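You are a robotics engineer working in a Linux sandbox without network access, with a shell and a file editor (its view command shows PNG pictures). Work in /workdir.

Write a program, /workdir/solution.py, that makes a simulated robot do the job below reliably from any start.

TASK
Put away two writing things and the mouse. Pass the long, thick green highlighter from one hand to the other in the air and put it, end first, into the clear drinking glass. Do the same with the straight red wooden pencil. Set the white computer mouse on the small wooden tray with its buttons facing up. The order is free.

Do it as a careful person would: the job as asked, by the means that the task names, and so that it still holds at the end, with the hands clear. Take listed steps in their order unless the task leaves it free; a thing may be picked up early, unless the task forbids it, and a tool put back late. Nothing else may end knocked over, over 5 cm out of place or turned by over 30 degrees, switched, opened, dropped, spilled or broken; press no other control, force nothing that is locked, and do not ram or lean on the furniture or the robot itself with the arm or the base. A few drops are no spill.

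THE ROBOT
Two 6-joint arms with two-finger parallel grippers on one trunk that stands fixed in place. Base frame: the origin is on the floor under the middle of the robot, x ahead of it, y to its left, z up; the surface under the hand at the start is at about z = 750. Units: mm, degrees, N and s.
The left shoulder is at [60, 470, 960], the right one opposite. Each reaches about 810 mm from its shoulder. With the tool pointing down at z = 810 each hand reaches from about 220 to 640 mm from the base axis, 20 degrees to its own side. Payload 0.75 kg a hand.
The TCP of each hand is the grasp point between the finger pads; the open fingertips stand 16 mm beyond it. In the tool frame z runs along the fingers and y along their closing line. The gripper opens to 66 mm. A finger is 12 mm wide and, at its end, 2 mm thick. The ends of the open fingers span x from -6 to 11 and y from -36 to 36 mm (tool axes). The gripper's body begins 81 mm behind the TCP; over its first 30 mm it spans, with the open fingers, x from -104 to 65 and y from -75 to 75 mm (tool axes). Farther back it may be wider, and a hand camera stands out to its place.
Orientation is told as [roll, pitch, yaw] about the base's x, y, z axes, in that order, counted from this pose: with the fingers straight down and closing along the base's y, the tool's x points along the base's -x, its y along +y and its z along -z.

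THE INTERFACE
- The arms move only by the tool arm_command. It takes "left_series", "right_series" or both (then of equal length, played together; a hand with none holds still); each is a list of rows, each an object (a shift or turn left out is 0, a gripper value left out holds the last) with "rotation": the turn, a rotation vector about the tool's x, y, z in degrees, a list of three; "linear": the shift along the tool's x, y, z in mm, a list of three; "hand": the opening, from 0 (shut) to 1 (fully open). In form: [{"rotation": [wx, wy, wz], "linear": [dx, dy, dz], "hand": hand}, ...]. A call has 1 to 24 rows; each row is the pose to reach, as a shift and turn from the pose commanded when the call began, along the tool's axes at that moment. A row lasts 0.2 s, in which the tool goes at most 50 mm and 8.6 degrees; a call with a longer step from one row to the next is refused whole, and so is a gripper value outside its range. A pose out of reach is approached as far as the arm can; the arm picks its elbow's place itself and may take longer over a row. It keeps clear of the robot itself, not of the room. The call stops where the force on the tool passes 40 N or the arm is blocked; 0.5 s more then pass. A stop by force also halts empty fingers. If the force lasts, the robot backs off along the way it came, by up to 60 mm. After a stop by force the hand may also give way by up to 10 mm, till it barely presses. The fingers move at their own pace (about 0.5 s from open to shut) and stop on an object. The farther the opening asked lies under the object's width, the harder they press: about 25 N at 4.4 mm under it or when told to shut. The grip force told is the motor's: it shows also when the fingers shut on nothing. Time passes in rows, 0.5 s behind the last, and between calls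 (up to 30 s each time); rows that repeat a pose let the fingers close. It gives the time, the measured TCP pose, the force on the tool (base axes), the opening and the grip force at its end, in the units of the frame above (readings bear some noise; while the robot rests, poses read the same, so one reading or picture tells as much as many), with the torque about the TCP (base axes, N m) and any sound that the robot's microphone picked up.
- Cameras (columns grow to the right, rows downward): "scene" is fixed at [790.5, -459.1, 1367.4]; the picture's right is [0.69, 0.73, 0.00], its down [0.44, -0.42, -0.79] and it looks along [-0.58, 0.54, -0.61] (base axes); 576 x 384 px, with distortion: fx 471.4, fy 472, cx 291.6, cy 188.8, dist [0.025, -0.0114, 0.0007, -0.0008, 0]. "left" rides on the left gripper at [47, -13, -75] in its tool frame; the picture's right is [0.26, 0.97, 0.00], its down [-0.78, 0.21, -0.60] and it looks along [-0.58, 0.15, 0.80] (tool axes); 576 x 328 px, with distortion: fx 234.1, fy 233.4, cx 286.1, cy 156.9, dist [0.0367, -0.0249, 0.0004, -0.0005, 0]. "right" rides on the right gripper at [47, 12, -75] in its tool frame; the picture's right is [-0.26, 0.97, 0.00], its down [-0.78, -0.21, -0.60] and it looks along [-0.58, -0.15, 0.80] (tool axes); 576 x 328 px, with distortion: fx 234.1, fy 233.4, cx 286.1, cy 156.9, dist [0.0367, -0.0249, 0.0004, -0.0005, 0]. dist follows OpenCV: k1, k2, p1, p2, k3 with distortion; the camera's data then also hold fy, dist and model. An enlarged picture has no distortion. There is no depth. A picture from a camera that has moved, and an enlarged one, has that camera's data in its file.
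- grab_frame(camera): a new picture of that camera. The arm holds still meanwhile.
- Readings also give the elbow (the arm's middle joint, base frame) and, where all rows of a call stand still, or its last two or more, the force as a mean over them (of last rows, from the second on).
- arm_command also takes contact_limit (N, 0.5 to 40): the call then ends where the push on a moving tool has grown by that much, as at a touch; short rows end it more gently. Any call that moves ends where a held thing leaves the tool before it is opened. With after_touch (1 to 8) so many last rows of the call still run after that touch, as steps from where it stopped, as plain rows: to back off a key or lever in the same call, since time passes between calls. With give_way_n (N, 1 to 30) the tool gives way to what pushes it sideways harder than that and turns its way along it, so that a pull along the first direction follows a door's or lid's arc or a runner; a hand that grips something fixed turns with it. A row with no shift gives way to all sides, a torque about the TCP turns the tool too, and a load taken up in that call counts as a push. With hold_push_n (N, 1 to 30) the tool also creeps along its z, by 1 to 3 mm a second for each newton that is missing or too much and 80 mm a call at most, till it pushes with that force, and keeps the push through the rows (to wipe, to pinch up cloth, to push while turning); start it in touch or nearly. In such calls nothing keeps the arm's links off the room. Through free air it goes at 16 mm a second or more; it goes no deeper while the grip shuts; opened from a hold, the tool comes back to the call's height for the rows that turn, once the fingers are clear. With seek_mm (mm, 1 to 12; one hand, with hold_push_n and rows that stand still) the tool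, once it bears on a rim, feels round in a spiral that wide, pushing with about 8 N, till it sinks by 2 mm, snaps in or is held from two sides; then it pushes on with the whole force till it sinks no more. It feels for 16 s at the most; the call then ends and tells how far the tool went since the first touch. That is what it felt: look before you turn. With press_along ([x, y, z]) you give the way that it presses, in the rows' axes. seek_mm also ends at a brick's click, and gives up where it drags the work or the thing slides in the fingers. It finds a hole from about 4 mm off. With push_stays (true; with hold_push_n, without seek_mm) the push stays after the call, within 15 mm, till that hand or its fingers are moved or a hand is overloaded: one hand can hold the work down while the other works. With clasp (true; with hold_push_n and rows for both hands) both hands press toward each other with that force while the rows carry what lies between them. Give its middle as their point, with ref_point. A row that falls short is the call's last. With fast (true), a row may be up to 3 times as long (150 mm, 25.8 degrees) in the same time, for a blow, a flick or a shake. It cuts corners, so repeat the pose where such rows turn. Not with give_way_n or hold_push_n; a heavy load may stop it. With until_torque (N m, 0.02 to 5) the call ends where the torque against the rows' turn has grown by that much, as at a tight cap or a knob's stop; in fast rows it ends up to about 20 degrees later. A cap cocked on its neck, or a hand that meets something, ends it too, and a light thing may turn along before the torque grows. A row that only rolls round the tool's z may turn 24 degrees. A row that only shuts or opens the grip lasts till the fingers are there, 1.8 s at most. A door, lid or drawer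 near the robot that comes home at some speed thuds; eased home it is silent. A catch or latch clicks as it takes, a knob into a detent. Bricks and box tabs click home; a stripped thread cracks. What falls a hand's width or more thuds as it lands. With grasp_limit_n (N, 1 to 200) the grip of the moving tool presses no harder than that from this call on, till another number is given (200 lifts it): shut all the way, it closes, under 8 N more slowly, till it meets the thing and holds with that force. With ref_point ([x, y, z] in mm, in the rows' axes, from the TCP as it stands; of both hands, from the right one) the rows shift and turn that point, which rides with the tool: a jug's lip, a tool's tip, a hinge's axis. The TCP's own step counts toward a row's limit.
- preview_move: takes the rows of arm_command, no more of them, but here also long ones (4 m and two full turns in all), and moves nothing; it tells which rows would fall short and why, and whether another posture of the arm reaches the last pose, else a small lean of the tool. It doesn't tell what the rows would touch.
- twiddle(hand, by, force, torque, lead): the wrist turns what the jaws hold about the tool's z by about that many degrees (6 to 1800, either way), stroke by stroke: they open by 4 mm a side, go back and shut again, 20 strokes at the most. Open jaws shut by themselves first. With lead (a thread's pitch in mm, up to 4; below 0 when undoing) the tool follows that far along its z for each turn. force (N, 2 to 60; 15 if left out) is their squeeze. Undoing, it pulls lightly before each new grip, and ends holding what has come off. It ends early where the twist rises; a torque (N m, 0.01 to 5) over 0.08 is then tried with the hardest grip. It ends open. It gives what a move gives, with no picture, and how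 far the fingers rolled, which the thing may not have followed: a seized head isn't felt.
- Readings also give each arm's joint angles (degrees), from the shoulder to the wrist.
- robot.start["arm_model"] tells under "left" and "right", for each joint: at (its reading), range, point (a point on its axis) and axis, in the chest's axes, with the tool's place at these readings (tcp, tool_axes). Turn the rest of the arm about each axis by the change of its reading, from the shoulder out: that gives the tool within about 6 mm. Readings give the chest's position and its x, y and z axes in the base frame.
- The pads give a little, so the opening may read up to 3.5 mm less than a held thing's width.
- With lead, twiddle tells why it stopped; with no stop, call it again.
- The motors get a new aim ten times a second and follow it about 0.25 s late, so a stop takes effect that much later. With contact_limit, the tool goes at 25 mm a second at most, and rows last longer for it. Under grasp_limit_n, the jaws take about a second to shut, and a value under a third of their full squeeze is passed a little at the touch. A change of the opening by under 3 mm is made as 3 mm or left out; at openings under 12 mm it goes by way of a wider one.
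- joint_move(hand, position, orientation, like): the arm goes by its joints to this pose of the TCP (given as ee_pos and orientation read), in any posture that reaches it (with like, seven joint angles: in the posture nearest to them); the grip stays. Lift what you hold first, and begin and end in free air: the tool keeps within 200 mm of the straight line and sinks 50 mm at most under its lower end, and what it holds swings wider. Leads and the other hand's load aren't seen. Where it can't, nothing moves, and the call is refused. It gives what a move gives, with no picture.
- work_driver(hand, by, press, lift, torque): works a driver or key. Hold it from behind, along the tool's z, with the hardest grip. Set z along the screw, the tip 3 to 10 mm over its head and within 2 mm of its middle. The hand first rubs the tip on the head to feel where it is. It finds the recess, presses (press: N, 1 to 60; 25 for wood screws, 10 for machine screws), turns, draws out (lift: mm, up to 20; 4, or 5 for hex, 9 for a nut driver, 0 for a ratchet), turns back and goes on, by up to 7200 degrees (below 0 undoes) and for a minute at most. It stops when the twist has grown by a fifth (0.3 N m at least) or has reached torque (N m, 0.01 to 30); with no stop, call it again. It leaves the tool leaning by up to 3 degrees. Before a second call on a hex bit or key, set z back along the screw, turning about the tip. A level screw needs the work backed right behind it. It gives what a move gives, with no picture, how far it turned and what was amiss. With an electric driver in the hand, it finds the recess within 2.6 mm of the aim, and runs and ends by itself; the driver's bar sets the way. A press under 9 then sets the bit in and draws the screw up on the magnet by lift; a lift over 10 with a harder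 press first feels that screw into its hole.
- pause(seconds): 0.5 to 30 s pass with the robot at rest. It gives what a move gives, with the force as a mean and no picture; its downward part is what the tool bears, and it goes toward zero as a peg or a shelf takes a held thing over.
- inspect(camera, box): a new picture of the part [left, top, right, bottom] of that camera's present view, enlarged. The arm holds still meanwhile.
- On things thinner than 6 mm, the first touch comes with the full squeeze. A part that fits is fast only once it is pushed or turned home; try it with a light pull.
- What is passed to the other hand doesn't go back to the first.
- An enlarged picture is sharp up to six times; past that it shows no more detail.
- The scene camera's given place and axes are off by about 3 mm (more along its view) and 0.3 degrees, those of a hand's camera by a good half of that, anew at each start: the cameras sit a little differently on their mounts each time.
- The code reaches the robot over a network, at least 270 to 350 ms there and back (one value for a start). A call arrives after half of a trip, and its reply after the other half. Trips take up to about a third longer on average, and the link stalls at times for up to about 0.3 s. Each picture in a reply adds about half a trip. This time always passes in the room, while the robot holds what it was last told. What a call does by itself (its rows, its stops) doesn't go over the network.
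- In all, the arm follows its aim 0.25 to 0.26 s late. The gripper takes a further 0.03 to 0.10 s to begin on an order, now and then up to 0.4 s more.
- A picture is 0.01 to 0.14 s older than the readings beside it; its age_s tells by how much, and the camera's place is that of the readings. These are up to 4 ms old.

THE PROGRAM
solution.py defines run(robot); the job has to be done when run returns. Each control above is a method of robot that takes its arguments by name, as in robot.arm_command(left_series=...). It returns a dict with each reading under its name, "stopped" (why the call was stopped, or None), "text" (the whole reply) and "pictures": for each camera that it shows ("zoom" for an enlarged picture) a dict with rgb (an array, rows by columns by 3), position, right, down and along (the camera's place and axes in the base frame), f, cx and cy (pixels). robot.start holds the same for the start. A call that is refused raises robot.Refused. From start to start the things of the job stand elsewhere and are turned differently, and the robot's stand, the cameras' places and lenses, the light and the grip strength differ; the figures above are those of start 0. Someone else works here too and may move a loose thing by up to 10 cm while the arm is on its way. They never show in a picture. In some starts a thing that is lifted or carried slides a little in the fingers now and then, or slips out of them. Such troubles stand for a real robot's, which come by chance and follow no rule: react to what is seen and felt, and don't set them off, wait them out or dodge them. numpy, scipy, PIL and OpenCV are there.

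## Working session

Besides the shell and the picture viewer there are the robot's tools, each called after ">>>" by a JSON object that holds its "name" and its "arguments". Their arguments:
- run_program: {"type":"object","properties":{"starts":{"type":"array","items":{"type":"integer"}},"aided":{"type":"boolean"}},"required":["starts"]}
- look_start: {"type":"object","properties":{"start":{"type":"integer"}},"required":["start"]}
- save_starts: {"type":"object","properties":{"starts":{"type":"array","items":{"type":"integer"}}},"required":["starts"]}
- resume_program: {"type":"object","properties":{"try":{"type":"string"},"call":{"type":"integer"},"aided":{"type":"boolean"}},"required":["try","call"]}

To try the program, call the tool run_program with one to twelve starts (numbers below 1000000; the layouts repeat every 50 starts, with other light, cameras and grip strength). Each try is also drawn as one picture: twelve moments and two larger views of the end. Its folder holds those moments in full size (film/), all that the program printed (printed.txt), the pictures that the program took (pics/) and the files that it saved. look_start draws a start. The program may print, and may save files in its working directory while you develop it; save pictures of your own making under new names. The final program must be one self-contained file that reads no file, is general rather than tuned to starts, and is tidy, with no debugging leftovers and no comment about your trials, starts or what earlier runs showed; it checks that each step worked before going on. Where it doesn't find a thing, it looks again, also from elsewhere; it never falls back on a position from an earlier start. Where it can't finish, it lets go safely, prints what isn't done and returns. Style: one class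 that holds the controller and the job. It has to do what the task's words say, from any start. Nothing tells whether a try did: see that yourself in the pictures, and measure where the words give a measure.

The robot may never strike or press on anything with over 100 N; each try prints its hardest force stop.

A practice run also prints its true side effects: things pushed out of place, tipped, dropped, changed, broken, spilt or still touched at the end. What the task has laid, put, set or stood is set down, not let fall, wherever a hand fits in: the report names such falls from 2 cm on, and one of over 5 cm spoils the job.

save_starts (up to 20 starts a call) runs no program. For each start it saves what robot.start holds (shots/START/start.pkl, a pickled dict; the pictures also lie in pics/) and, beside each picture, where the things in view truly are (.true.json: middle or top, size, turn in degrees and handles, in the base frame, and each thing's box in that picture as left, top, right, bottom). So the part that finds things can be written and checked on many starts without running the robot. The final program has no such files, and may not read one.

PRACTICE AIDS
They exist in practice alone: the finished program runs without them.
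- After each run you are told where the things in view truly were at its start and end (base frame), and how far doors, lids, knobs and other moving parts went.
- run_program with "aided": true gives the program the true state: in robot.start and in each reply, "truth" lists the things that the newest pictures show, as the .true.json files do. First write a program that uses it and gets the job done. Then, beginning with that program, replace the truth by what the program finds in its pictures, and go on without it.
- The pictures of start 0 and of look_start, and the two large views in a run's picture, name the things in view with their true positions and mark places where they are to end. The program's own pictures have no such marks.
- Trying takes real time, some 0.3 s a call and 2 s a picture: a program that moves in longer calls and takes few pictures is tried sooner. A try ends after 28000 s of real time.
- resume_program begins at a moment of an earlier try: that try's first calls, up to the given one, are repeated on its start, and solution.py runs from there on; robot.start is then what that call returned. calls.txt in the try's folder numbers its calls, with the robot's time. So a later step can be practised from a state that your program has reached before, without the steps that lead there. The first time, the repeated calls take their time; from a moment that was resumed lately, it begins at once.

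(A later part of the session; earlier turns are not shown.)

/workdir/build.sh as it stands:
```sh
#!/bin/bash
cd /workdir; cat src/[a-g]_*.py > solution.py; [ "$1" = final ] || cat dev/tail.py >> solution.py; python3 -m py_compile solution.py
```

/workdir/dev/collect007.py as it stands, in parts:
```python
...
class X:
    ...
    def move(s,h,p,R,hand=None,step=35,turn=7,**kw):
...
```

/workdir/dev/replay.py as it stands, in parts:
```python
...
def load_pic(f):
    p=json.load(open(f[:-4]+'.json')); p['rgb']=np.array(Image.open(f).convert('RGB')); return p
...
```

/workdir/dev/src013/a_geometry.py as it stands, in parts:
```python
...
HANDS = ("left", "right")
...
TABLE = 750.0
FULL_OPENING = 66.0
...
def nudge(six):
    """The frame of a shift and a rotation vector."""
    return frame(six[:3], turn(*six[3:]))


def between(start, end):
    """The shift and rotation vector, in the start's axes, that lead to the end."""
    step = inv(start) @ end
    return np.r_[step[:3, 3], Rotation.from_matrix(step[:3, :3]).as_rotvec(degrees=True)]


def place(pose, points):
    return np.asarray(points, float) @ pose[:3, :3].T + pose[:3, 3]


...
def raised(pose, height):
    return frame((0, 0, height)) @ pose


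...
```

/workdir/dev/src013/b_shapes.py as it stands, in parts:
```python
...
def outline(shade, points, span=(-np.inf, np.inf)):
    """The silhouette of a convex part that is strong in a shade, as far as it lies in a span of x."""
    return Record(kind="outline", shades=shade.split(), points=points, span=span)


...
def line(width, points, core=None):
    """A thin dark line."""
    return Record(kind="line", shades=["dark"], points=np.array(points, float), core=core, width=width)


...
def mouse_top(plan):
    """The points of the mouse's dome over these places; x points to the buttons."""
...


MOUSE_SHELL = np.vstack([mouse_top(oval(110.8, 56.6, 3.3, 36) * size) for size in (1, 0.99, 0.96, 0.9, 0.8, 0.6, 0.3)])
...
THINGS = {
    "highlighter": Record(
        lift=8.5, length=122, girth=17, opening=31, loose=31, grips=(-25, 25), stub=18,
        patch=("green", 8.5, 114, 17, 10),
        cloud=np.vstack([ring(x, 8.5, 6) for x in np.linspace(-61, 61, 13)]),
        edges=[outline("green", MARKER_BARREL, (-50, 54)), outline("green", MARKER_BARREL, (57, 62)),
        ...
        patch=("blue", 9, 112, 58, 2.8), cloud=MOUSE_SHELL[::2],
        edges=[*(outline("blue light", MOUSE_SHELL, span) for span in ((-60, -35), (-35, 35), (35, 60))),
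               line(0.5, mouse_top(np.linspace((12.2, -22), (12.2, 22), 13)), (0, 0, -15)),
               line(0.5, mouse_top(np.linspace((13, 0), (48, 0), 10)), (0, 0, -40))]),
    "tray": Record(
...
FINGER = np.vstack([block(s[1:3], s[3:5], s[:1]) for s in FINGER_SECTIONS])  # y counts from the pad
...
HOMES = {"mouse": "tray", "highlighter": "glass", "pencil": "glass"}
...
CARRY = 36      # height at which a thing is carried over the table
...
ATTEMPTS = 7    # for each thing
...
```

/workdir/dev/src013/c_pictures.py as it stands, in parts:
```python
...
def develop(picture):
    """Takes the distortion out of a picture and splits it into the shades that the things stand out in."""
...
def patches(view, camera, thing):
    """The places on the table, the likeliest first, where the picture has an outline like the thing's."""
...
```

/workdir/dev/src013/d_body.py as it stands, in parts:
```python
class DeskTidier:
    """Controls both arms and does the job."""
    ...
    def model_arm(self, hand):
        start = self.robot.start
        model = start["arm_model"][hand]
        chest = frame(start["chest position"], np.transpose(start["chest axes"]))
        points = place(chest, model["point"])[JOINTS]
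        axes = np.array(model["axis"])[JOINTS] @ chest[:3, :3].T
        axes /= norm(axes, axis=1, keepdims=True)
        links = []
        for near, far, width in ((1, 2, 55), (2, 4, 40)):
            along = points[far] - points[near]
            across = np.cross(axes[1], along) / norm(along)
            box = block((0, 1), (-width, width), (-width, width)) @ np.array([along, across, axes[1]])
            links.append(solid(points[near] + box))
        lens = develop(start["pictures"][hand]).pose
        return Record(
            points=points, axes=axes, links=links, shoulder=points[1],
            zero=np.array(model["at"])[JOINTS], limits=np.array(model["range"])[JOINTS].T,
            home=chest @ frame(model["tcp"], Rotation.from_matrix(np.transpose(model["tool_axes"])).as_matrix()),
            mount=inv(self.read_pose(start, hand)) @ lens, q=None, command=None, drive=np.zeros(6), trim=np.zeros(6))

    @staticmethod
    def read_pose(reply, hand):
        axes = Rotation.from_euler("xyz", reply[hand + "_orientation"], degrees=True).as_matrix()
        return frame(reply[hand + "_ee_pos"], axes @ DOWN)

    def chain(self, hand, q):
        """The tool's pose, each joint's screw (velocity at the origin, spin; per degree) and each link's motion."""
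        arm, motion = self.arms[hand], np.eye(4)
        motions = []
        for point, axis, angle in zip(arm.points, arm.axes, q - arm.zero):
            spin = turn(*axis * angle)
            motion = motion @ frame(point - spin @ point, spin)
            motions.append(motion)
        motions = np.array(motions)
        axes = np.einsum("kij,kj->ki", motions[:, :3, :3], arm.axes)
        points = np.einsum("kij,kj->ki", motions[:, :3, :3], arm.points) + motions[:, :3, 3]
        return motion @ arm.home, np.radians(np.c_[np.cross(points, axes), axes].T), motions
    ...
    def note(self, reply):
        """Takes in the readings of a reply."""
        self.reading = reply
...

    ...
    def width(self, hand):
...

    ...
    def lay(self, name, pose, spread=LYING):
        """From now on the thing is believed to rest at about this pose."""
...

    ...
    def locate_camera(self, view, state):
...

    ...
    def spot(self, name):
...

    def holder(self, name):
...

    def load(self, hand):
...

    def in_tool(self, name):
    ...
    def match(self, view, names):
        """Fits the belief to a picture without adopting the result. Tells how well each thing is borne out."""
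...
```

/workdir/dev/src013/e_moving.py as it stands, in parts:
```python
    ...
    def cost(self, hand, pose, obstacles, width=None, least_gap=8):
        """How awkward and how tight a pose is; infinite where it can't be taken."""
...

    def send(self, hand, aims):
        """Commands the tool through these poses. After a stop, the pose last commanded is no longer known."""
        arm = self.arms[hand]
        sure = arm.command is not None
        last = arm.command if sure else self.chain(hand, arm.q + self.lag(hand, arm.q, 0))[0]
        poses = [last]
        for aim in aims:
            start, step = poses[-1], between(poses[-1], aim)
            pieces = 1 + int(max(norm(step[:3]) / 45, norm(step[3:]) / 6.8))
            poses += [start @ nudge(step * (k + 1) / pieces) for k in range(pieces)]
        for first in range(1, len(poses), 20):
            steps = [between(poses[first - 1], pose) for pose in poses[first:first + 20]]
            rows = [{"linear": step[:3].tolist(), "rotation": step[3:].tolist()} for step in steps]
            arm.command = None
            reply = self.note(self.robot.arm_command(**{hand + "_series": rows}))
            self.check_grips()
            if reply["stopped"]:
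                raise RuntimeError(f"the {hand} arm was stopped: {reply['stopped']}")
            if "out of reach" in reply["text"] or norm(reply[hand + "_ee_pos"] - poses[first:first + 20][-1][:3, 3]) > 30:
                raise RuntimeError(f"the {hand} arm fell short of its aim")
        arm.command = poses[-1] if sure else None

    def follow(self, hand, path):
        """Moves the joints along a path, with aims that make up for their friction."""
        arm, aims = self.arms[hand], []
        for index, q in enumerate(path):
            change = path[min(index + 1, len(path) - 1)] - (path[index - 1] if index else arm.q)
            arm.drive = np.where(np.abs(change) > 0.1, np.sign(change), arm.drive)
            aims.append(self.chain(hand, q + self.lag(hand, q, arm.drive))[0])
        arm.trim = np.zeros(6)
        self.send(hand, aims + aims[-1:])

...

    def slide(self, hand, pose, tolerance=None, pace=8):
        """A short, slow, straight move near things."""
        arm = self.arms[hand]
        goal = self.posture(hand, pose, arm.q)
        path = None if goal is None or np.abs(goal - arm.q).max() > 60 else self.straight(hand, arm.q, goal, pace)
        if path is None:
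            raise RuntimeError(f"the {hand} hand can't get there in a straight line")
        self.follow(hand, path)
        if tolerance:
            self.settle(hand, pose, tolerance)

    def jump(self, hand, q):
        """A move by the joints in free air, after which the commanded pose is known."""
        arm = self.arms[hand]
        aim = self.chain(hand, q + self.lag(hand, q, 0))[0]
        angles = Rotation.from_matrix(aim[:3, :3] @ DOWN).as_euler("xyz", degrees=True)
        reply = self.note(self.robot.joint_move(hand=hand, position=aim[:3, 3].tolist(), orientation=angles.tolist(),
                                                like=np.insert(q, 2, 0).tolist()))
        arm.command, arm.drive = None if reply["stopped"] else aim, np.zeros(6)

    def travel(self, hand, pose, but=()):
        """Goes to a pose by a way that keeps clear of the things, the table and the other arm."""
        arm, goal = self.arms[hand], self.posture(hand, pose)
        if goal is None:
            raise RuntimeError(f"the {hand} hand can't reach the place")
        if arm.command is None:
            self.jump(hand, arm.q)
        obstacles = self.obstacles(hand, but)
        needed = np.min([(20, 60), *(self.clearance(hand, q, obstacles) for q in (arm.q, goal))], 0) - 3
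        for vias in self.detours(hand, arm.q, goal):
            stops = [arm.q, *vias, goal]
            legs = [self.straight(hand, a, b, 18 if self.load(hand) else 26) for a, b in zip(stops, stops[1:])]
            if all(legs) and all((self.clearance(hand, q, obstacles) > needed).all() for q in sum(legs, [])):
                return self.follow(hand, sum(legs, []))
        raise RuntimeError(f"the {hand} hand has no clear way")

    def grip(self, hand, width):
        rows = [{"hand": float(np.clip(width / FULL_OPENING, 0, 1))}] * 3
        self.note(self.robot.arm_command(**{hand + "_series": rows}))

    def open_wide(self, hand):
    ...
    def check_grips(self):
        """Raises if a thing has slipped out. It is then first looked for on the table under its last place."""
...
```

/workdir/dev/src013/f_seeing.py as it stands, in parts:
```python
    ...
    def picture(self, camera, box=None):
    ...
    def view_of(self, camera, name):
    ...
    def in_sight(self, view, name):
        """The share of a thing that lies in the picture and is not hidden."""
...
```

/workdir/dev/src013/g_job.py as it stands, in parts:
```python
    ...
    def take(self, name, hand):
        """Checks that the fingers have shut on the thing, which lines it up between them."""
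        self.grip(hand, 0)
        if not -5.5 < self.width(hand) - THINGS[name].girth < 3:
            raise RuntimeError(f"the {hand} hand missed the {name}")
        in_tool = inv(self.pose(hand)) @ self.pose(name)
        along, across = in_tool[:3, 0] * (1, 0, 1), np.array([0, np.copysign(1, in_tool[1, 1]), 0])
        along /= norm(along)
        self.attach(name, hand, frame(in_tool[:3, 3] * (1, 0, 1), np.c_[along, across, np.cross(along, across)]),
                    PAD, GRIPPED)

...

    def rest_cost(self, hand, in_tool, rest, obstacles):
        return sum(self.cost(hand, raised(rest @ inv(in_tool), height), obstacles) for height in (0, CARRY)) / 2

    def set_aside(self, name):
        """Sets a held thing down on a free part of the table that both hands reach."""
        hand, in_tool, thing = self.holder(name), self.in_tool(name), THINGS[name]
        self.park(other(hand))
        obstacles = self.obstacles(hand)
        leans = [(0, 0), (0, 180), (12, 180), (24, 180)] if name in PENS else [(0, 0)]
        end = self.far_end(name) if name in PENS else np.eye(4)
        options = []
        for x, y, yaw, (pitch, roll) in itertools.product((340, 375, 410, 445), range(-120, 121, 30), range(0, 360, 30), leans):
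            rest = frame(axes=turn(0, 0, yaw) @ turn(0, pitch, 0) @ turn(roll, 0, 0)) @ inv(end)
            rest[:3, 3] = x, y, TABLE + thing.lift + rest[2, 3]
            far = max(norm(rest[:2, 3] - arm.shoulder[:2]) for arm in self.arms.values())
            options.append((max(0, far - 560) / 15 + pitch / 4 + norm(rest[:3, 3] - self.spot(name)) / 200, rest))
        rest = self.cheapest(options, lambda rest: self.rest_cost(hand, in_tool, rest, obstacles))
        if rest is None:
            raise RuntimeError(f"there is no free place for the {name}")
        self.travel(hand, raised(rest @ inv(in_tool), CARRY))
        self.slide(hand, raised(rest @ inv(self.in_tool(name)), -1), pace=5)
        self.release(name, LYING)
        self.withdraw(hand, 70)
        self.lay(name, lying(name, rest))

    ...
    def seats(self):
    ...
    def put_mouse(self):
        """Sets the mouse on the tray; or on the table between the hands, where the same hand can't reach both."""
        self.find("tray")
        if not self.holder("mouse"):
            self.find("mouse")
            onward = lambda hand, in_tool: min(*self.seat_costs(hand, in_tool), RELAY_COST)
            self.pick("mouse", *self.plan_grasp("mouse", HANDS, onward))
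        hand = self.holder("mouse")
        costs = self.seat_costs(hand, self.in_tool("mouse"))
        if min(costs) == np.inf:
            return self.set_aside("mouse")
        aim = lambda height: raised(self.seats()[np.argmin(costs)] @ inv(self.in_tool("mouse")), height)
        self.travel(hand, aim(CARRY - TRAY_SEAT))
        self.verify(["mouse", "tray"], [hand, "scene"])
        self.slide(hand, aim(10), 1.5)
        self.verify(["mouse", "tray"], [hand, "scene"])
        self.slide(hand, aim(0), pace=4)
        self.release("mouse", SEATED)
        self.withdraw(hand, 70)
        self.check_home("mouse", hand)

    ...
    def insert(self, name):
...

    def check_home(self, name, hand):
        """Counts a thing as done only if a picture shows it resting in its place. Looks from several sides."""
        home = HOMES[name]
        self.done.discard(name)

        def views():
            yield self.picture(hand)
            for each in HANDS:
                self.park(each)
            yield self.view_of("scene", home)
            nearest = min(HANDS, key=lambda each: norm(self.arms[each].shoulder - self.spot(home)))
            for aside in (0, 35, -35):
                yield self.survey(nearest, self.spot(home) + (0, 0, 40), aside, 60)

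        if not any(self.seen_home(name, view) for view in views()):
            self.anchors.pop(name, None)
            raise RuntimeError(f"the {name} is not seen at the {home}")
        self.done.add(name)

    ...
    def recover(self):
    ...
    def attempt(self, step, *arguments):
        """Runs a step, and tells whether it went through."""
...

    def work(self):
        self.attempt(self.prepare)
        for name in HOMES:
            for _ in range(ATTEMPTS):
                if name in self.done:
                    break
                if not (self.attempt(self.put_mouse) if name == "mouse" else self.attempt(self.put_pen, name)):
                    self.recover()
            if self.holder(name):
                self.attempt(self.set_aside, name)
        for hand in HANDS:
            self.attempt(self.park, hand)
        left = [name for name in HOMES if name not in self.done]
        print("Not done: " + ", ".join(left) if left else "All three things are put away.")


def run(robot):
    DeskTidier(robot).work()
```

```bash
cd /workdir && cat > dev/cs.py <<'EOF'
import sys,glob,pickle,copy,json,numpy as np
sys.path.insert(0,'/workdir/dev')
from replay import load_pic
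from mont import mont
exec(''.join(open(f).read() for f in sorted(glob.glob('/workdir/src/[a-g]_*.py'))))
np.set_printoptions(suppress=True,precision=1,linewidth=200)
NAME={'highlighter':'highlighter','pencil':'pencil','drinking glass':'glass','computer mouse':'mouse','wooden tray':'tray'}
def cases(pat='*'):
    for f in sorted(glob.glob(f'/workdir/cases/{pat}.pkl')):
        for c in pickle.load(open(f,'rb')):
            c['tag']=f.split('/')[-1][:-4]; yield c
def setup(c):
    job=DeskTidier.__new__(DeskTidier); vars(job).update(copy.deepcopy(c['state'])); job.reading=c['reading']; job.rng=np.random.default_rng(0)
    p=load_pic(c['file']); v=develop(p); v.camera=c['camera']; v.rgb=p['rgb']
    if p.get('dist') is not None: v.rgb=cv2.undistort(p['rgb'],np.array([[v.focal[0],0,v.centre[0]],[0,v.focal[1],v.centre[1]],[0,0,1]]),np.array(p['dist']))
    return job,v
def draw(v,fit):
    im=v.rgb[:,:,::-1].copy()
    for e in fit.edges:
        for u,q in zip(e.where,e.quality): cv2.circle(im,(int(u[0]*8),int(u[1]*8)),6,(255,255,0) if q>.3 else (0,0,255),-1,cv2.LINE_AA,3)
    return im
EOF
cat dev/mont.py; cat > /tmp/v.py <<'EOF'
exec(open('/workdir/dev/cs.py').read())
ims=[]
for c in cases():
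    a=c['state']['anchors'].get('mouse')
    if a is not None and a.hand==c['camera']:
        print(c['tag'],c['n'])
        job,v=setup(c); f=job.match(v,['mouse']); print(f.support)
        if len(ims)<12: ims+=[draw(v,f),np.dstack([((v.shades['blue']+1)*100).clip(0,255).astype(np.uint8)]*3),np.dstack([(v.shades['light']*88).clip(0,255).astype(np.uint8)]*3)]
cv2.imwrite('/tmp/a.png',np.vstack([np.hstack(ims[i:i+3]) for i in range(0,len(ims),3)]))
EOF
python3 /tmp/v.py
```

```text
import sys, cv2, numpy as np, os
def mont(ims,out,cols=3,labels=None,size=None):
    W=max(i.shape[1] for i in ims); H=max(i.shape[0] for i in ims)
    if size: W,H=size
    rows=(len(ims)+cols-1)//cols
    M=np.zeros((rows*H,cols*W,3),np.uint8)
    for k,i in enumerate(ims):
        if i.ndim==2: i=cv2.cvtColor(i,cv2.COLOR_GRAY2BGR)
        if size:
            s=min(W/i.shape[1],H/i.shape[0]); i=cv2.resize(i,(int(i.shape[1]*s),int(i.shape[0]*s)),interpolation=cv2.INTER_AREA)
        i=i.copy()
        if labels: cv2.putText(i,str(labels[k]),(4,16),0,0.5,(0,255,255),1)
        M[k//cols*H:k//cols*H+i.shape[0],k%cols*W:k%cols*W+i.shape[1]]=i
    cv2.imwrite(out,M)
if __name__=='__main__':
    fs=sys.argv[3:]
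    mont([cv2.imread(f) for f in fs],sys.argv[1],int(sys.argv[2]),[os.path.basename(f) for f in fs])
013_start13 57
{'mouse': np.float64(0.7625442574824715)}
013_start18 62
{'mouse': np.float64(0.8155669373315091)}
013_start18 65
{'mouse': np.float64(0.957940165785786)}
013_start18 69
{'mouse': np.float64(0.9601694192007368)}
013_start27 57
{'mouse': np.float64(0.9167755586830822)}
```

View /tmp/a.png

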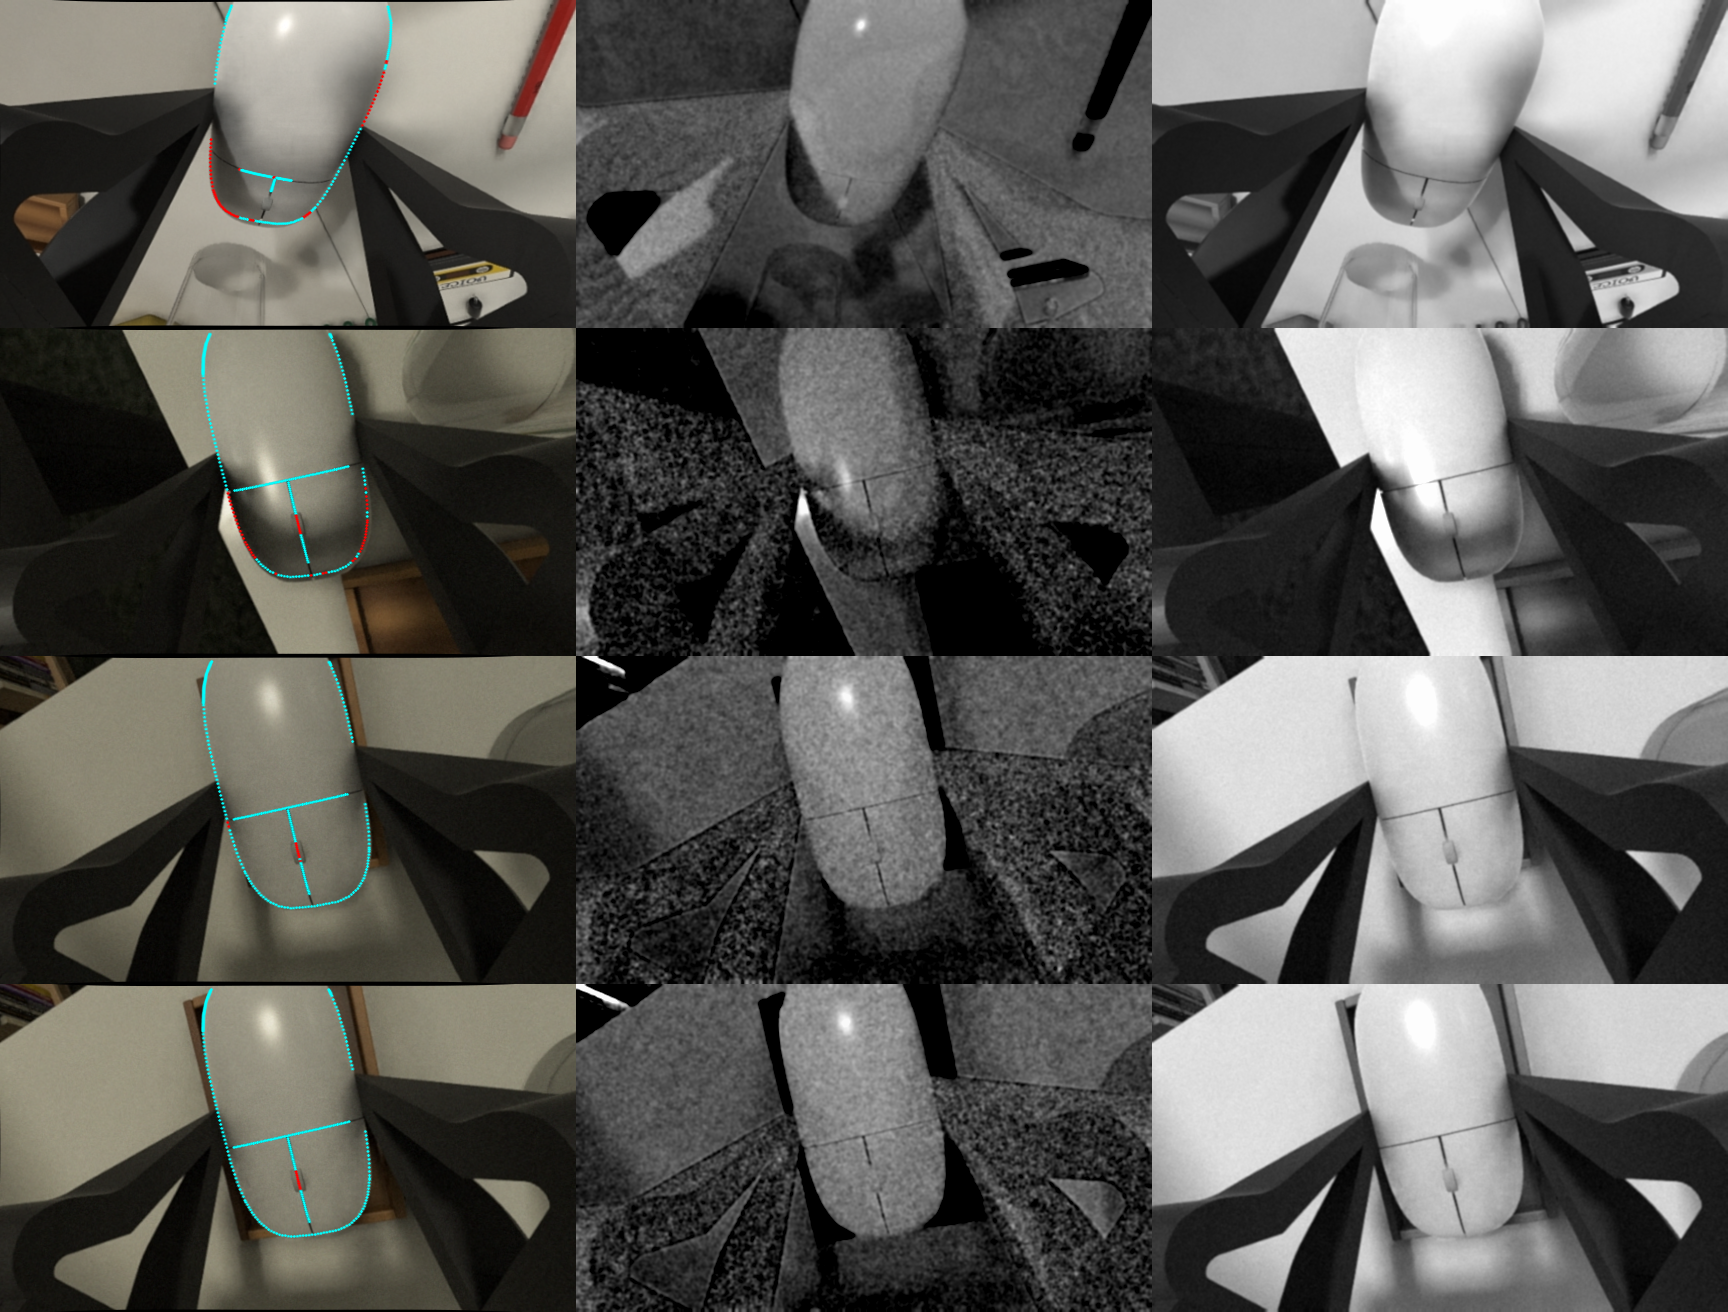

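```bash
cd /workdir && cat > /tmp/v2.py <<'EOF'
exec(open('/workdir/dev/cs.py').read())
def variant(sh,cores):
    THINGS['mouse'].edges=[*(outline(sh, MOUSE_SHELL, span) for span in ((-60, -35), (-35, 35), (35, 60))),
               line(0.5, mouse_top(np.linspace((12.2, -22), (12.2, 22), 13)), cores[0]),
               line(0.5, mouse_top(np.linspace((13, 0), (48, 0), 10)), cores[1])]
V=[('blue light',((0,0,-15),(0,0,-40))),('blue light',((12,0,-25),(20,0,-60))),('blue light dark',((12,0,-25),(20,0,-60)))]
res=[[] for _ in V]; fals=[[] for _ in V]
for k,c in enumerate(cases()):
    a=c['state']['anchors'].get('mouse')
    if a is None or c['tag'].endswith(('t1','t14')) and c['n']>70: continue
    job,v=setup(c)
    if job.in_sight(v,'mouse')<0.4: continue
    out=[]
    for j,va in enumerate(V):
        variant(*va); f=job.match(v,['mouse']); out.append(f.support.get('mouse',np.nan)); res[j].append(out[-1])
    if a.hand: print(c['tag'],c['n'],c['camera'],np.round(np.array(out)*100))
    if c['camera']!='scene' and c['n']<40 and k%2==0:
        true=job.spot('mouse')
        for g in patches(v,job.locate_camera(v,job.mean)[0],THINGS['mouse']):
            if norm(g[:3,3]-true)<40: continue
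            job.lay('mouse',g)
            if job.in_sight(v,'mouse')<0.7: continue
            for j,va in enumerate(V):
                variant(*va); fals[j].append(job.match(v,['mouse']).support.get('mouse',0))
for j in range(len(V)):
    print(V[j][0],len(res[j]),np.nanpercentile(res[j],[0,2,10,50])*100,'false',len(fals[j]),np.percentile(fals[j],[50,90,100])*100)
EOF
time python3 /tmp/v2.py
```

```text
013_start13 57 left [76. 73. 92.]
013_start18 62 right [82. 82. 96.]
013_start18 65 right [96. 96. 96.]
013_start18 69 right [96. 96. 96.]
013_start27 57 left [92. 88. 93.]
blue light 184 [44.9 78.7 85.1 95.5] false 67 [ 37.1  63.5 100. ]
blue light 184 [44.5 75.3 84.4 95.3] false 67 [ 37.1  53.7 100. ]
blue light dark 184 [48.  79.8 86.8 96.4] false 67 [ 48.5  67.8 100. ]
real	0m58.292s
user	1m51.891s
sys	0m0.762s
```

```bash
cd /workdir && python3 - <<'EOF'
import re
def sub(f,a,b,n=1):
    s=open('src/'+f).read(); assert s.count(a)==n,(f,a,s.count(a)); open('src/'+f,'w').write(s.replace(a,b))
sub('b_shapes.py','outline("blue light", MOUSE_SHELL','outline("blue light dark", MOUSE_SHELL')
sub('b_shapes.py','13)), (0, 0, -15))','13)), (12, 0, -25))')
sub('b_shapes.py','10)), (0, 0, -40))','10)), (20, 0, -60))')
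sub('d_body.py','''            mount=inv(self.read_pose(start, hand)) @ lens, q=None, command=None, drive=np.zeros(6), trim=np.zeros(6))''',
'''            mount=inv(self.read_pose(start, hand)) @ lens, q=None,
            command=self.read_pose(start, hand), sure=False, drive=np.zeros(6), trim=np.zeros(6))''')
s=open('src/e_moving.py').read()
a=s.index('    def send(self'); b=s.index('    def follow(self')
s=s[:a]+'''    def went_through(self, reply):
        """Takes in the reply to a move. After a stop, the poses last commanded are only roughly known."""
        self.note(reply)
        if not reply["stopped"] and "out of reach" not in reply["text"]:
            return True
        for hand, arm in self.arms.items():
            arm.command, arm.sure = self.read_pose(reply, hand), False
        return False

    def send(self, hand, aims):
        """Commands the tool through these poses."""
        arm = self.arms[hand]
        poses = [arm.command]
        for aim in aims:
            start, step = poses[-1], between(poses[-1], aim)
            pieces = 1 + int(max(norm(step[:3]) / 45, norm(step[3:]) / 6.8))
            poses += [start @ nudge(step * (k + 1) / pieces) for k in range(pieces)]
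        for first in range(1, len(poses), 20):
            steps = [between(arm.command, pose) for pose in poses[first:first + 20]]
            reply = self.robot.arm_command(**{hand + "_series": [
                {"linear": step[:3].tolist(), "rotation": step[3:].tolist()} for step in steps]})
            arm.command = poses[first:first + 20][-1]
            arrived = self.went_through(reply) and norm(reply[hand + "_ee_pos"] - arm.command[:3, 3]) < 60
            arm.sure &= arrived
            self.check_grips()
            if not arrived:
                raise RuntimeError(f"the {hand} arm fell short of its aim: {reply['stopped'] or 'out of reach'}")

'''+s[b:]
open('src/e_moving.py','w').write(s)
sub('e_moving.py','''        reply = self.note(self.robot.joint_move(hand=hand, position=aim[:3, 3].tolist(), orientation=angles.tolist(),
                                                like=np.insert(q, 2, 0).tolist()))
        arm.command, arm.drive = None if reply["stopped"] else aim, np.zeros(6)
''','''        reply = self.robot.joint_move(hand=hand, position=aim[:3, 3].tolist(), orientation=angles.tolist(),
                                      like=np.insert(q, 2, 0).tolist())
        arm.command, arm.sure, arm.drive = aim, True, np.zeros(6)
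        self.went_through(reply)
''')
sub('e_moving.py','''        if arm.command is None:
            self.jump''','''        if not arm.sure:
            self.jump''')
sub('e_moving.py','''        rows = [{"hand": float(np.clip(width / FULL_OPENING, 0, 1))}] * 3
        self.note(self.robot.arm_command(**{hand + "_series": rows}))
''','''        """Opens or shuts the fingers, once more if a stop has halted them."""
        rows = [{"hand": float(np.clip(width / FULL_OPENING, 0, 1))}] * 3
        if not any(self.went_through(self.robot.arm_command(**{hand + "_series": rows})) for _ in range(2)):
            raise RuntimeError(f"the {hand} fingers were stopped")
''')
sub('e_moving.py','''    def slide(self, hand''','''    def relax(self, hand):
        """Lets the arm rest where it is, so that it no longer presses on what it touches."""
        self.arms[hand].drive = np.zeros(6)
        self.follow(hand, [self.arms[hand].q])

    def slide(self, hand''')
sub('g_job.py','''        self.grip(hand, 0)
        if not -5.5 < self.width(hand) - THINGS[name].girth < 3:
''','''        self.relax(hand)
        self.grip(hand, 0)
        if not -5.5 < self.width(hand) - THINGS[name].girth < 3 or self.reading[hand + "_grip_force"] < 8:
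''')
sub('g_job.py','''        """Checks that the fingers have shut on the thing, which lines it up between them."""''','''        """Shuts the fingers on the thing, which lines it up between them, and checks that they hold it."""''')
sub('g_job.py','''    def rest_cost(self, hand, in_tool, rest, obstacles):
        return sum(self.cost(hand, raised(rest @ inv(in_tool), height), obstacles) for height in (0, CARRY)) / 2
''','''    @staticmethod
    def landing(in_tool, rest):
        """The tool's pose that sets a thing down at this pose, or as near it as the fingertips allow."""
        tool = rest @ inv(in_tool)
        return raised(tool, max(0, TABLE - place(tool, FINGER)[:, 2].min()))

    def rest_cost(self, hand, in_tool, rest, obstacles):
        return sum(self.cost(hand, raised(self.landing(in_tool, rest), up), obstacles) for up in (0, CARRY)) / 2
''')
sub('g_job.py','''range(-120, 121, 30), range(0, 360, 30), leans):''','''range(-300, 301, 30), range(0, 360, 30), leans):''')
sub('g_job.py','''        self.travel(hand, raised(rest @ inv(in_tool), CARRY))
        self.slide(hand, raised(rest @ inv(self.in_tool(name)), -1), pace=5)
''','''        self.travel(hand, raised(self.landing(in_tool, rest), CARRY))
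        self.slide(hand, raised(self.landing(in_tool, rest), -1), pace=5)
        self.relax(hand)
''')
sub('g_job.py','''raised(self.seats()[np.argmin(costs)] @ inv(self.in_tool("mouse")), height)''','''raised(self.landing(self.in_tool("mouse"), self.seats()[np.argmin(costs)]), height)''')
s=open('src/g_job.py').read()
a=s.index('    def work(self'); b=s.index('def run(')
s=s[:a]+'''    def put_away(self, name):
        """Tries till the thing is in its place. If it won't go there, it is set down on the table."""
        for _ in range(ATTEMPTS):
            if name in self.done:
                return
            if not (self.attempt(self.put_mouse) if name == "mouse" else self.attempt(self.put_pen, name)):
                self.recover()
        for _ in range(ATTEMPTS):
            if self.holder(name) and not self.attempt(self.set_aside, name):
                self.recover()

    def work(self):
        """Puts the things away, looks them over, and makes up for what is amiss."""
        self.attempt(self.prepare)
        for _ in range(2):
            for name in HOMES:
                if not any(map(self.load, HANDS)):
                    self.put_away(name)
            for hand in HANDS:
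                self.attempt(self.park, hand)
            for name in sorted(self.done):
                self.attempt(self.check_home, name, "scene")
            if len(self.done) == len(HOMES):
                return print("All three things are put away.")
        print("Not done: " + ", ".join(name for name in HOMES if name not in self.done))


'''+s[b:]
open('src/g_job.py','w').write(s)
sub('g_job.py','''    def check_home(self, name, hand):''','''    def check_home(self, name, camera):''')
sub('g_job.py','''            yield self.picture(hand)
            for each in HANDS:''','''            yield self.view_of(camera, home)
            for each in HANDS:''')
EOF
./build.sh && grep -n "command" src/*.py | grep -v '"""' | cut -c1-170
```

```text
src/d_body.py:41:            command=self.read_pose(start, hand), sure=False, drive=np.zeros(6), trim=np.zeros(6))
src/e_moving.py:111:            arm.command, arm.sure = self.read_pose(reply, hand), False
src/e_moving.py:117:        poses = [arm.command]
src/e_moving.py:123:            steps = [between(arm.command, pose) for pose in poses[first:first + 20]]
src/e_moving.py:124:            reply = self.robot.arm_command(**{hand + "_series": [
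src/e_moving.py:126:            arm.command = poses[first:first + 20][-1]
src/e_moving.py:127:            arrived = self.went_through(reply) and norm(reply[hand + "_ee_pos"] - arm.command[:3, 3]) < 60
src/e_moving.py:179:        arm.command, arm.sure, arm.drive = aim, True, np.zeros(6)
src/e_moving.py:201:        if not any(self.went_through(self.robot.arm_command(**{hand + "_series": rows})) for _ in range(2)):
```

```bash
cd /workdir && python3 - <<'EOF'
import pickle
for s,n in ((1,152),(18,95),(17,271)):
    log=pickle.load(open(f'/workdir/runs/013_start{s}/log.pkl','rb'))
    print(s,[(i,log[i][2].get('right_ee_pos'),log[i][2].get('right_ft_force')) for i in (n-1,n,n+1)])
EOF
sed -n '/^\[15[0-9] /p;/^\[16[0-2] /p' runs/013_start1/dbg.txt | grep -E "travel|slide|STOP" | cut -c1-170; sed -n '/^\[14[0-9] /p;/^\[13[4-9] /p' runs/013_start1/dbg.txt | grep -E "travel|slide|STOP" | cut -c1-170; grep joint_move runs/013_start1/calls.txt | tr '\n' ' '
```

```text
1 [(151, [298.2, -471.1, 1085.2], [3.0, 0.3, -0.3]), (152, [298.1, -471.2, 1085.3], [1.0, 0.1, 1.1]), (153, [298.1, -471.2, 1085.2], [1.7, 1.4, 0.9])]
18 [(94, [300.0, -473.9, 1082.5], [3.7, 0.0, -1.5]), (95, [299.9, -473.9, 1082.5], [1.4, -0.4, 1.7]), (96, [299.9, -473.9, 1082.4], [1.4, 0.1, 1.4])]
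17 [(270, [294.9, -469.0, 1081.6], [5.3, 0.6, 0.0]), (271, [294.8, -469.0, 1081.7], [1.3, -0.1, 2.3]), (272, [294.7, -469.1, 1081.6], [2.0, 0.3, 2.2])]
[151 280s] slide left [326.8 263.7 763. ] miss [0.8 0.2 3.4] [ 0.1 -0.4 -0.3] q [ 39  22 124  -3  34  41] w 31.5 F [-0.7, 2.3, 17.4] cpu 0.0
[152 281s] STOP stopped in row 1 (left hand): the force on the tool passed its limit at 40 N (the readings are from after the stop); the commanded pose is now the measure
[156 291s] travel left [364.4  92.5 920.6] miss [ 3.3 -2.5 11.2] [-0.7 -0.7 -0.5] q [ 68  19 102 -58  52   8] w 15.5 F [-3.6, 9.7, 2.1] cpu 0.0
[160 301s] travel right [400.5 -20.5 958.6] miss [-0.4 -0.5 -4.7] [ 0.5 -0.1  0.2] q [ 35  43  63  60  83 133] w 66.0 F [-19.8, -14.2, -0.8] cpu 0.1
[134 251s]   !! slide ['right'] the right arm fell short of its aim
[135 254s] slide right [341.1  36.3 845.5] miss [ 3.9  3.  18.9] [ 0.8 -1.4  0.2] q [ 61  54  40   0  85 -27] w 66.0 F [-2.2, -3.7, -8.8] cpu 0.0
[138 262s] travel right [ 299.9 -470.  1080. ] miss [-0.4 -0.7  2.2] [ 0.  -0.2 -0.5] q [  0 -22 108   0  95   1] w 66.0 F [-1.0, 1.6, -10.2] cpu 0.1
[142 269s] travel left [327.2 264.  810.9] miss [ 2.6 -1.2  1.5] [ 0.  -0.7  0.1] q [ 39  15 122  -3  42  41] w 66.0 F [-8.9, 8.0, 4.5] cpu 0.0
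[147 276s] slide left [326.9 263.7 788. ] miss [-0.6 -0.1 -0.9] [ 0.   0.  -0.1] q [ 39  19 123  -3  38  40] w 31.0 F [5.9, -5.8, -0.7] cpu 0.0
[149 278s] slide left [327.  263.7 771. ] miss [-0.3  0.5 -0. ] [ 0.2  0.2 -0. ] q [ 39  22 124  -2  35  39] w 31.0 F [1.8, -1.7, 5.8] cpu 0.0
1 2.0 s joint_move 2 4.1 s joint_move 60 112.8 s joint_move 73 137.0 s joint_move 84 158.5 s joint_move 105 191.2 s joint_move 124 231.1 s joint_move 136 255.0 s joint_move 165 308.5 s joint_move 183 343.9 s joint_move 201 379.0 s joint_move 215 409.8 s joint_move 229 440.2 s joint_move 243 470.5 s joint_move 257 500.9 s joint_move 300 585.7 s joint_move 314 616.5 s joint_move 328 647.0 s joint_move 
```

```bash
cd /workdir && python3 - <<'EOF'
def sub(f,a,b,n=1):
    s=open('src/'+f).read(); assert s.count(a)==n,(f,a,s.count(a)); open('src/'+f,'w').write(s.replace(a,b))
sub('e_moving.py','def went_through(self, reply):','def went_through(self, hand, reply):')
sub('e_moving.py','''        for hand, arm in self.arms.items():
            arm.command, arm.sure = self.read_pose(reply, hand), False
''','''        for each in HANDS if reply["stopped"] else [hand]:
            self.arms[each].command, self.arms[each].sure = self.read_pose(reply, each), False
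''')
sub('e_moving.py','self.went_through(reply)','self.went_through(hand, reply)',2)
sub('e_moving.py','self.went_through(self.robot','self.went_through(hand, self.robot')
EOF
./build.sh
```

```text
(no output)
```

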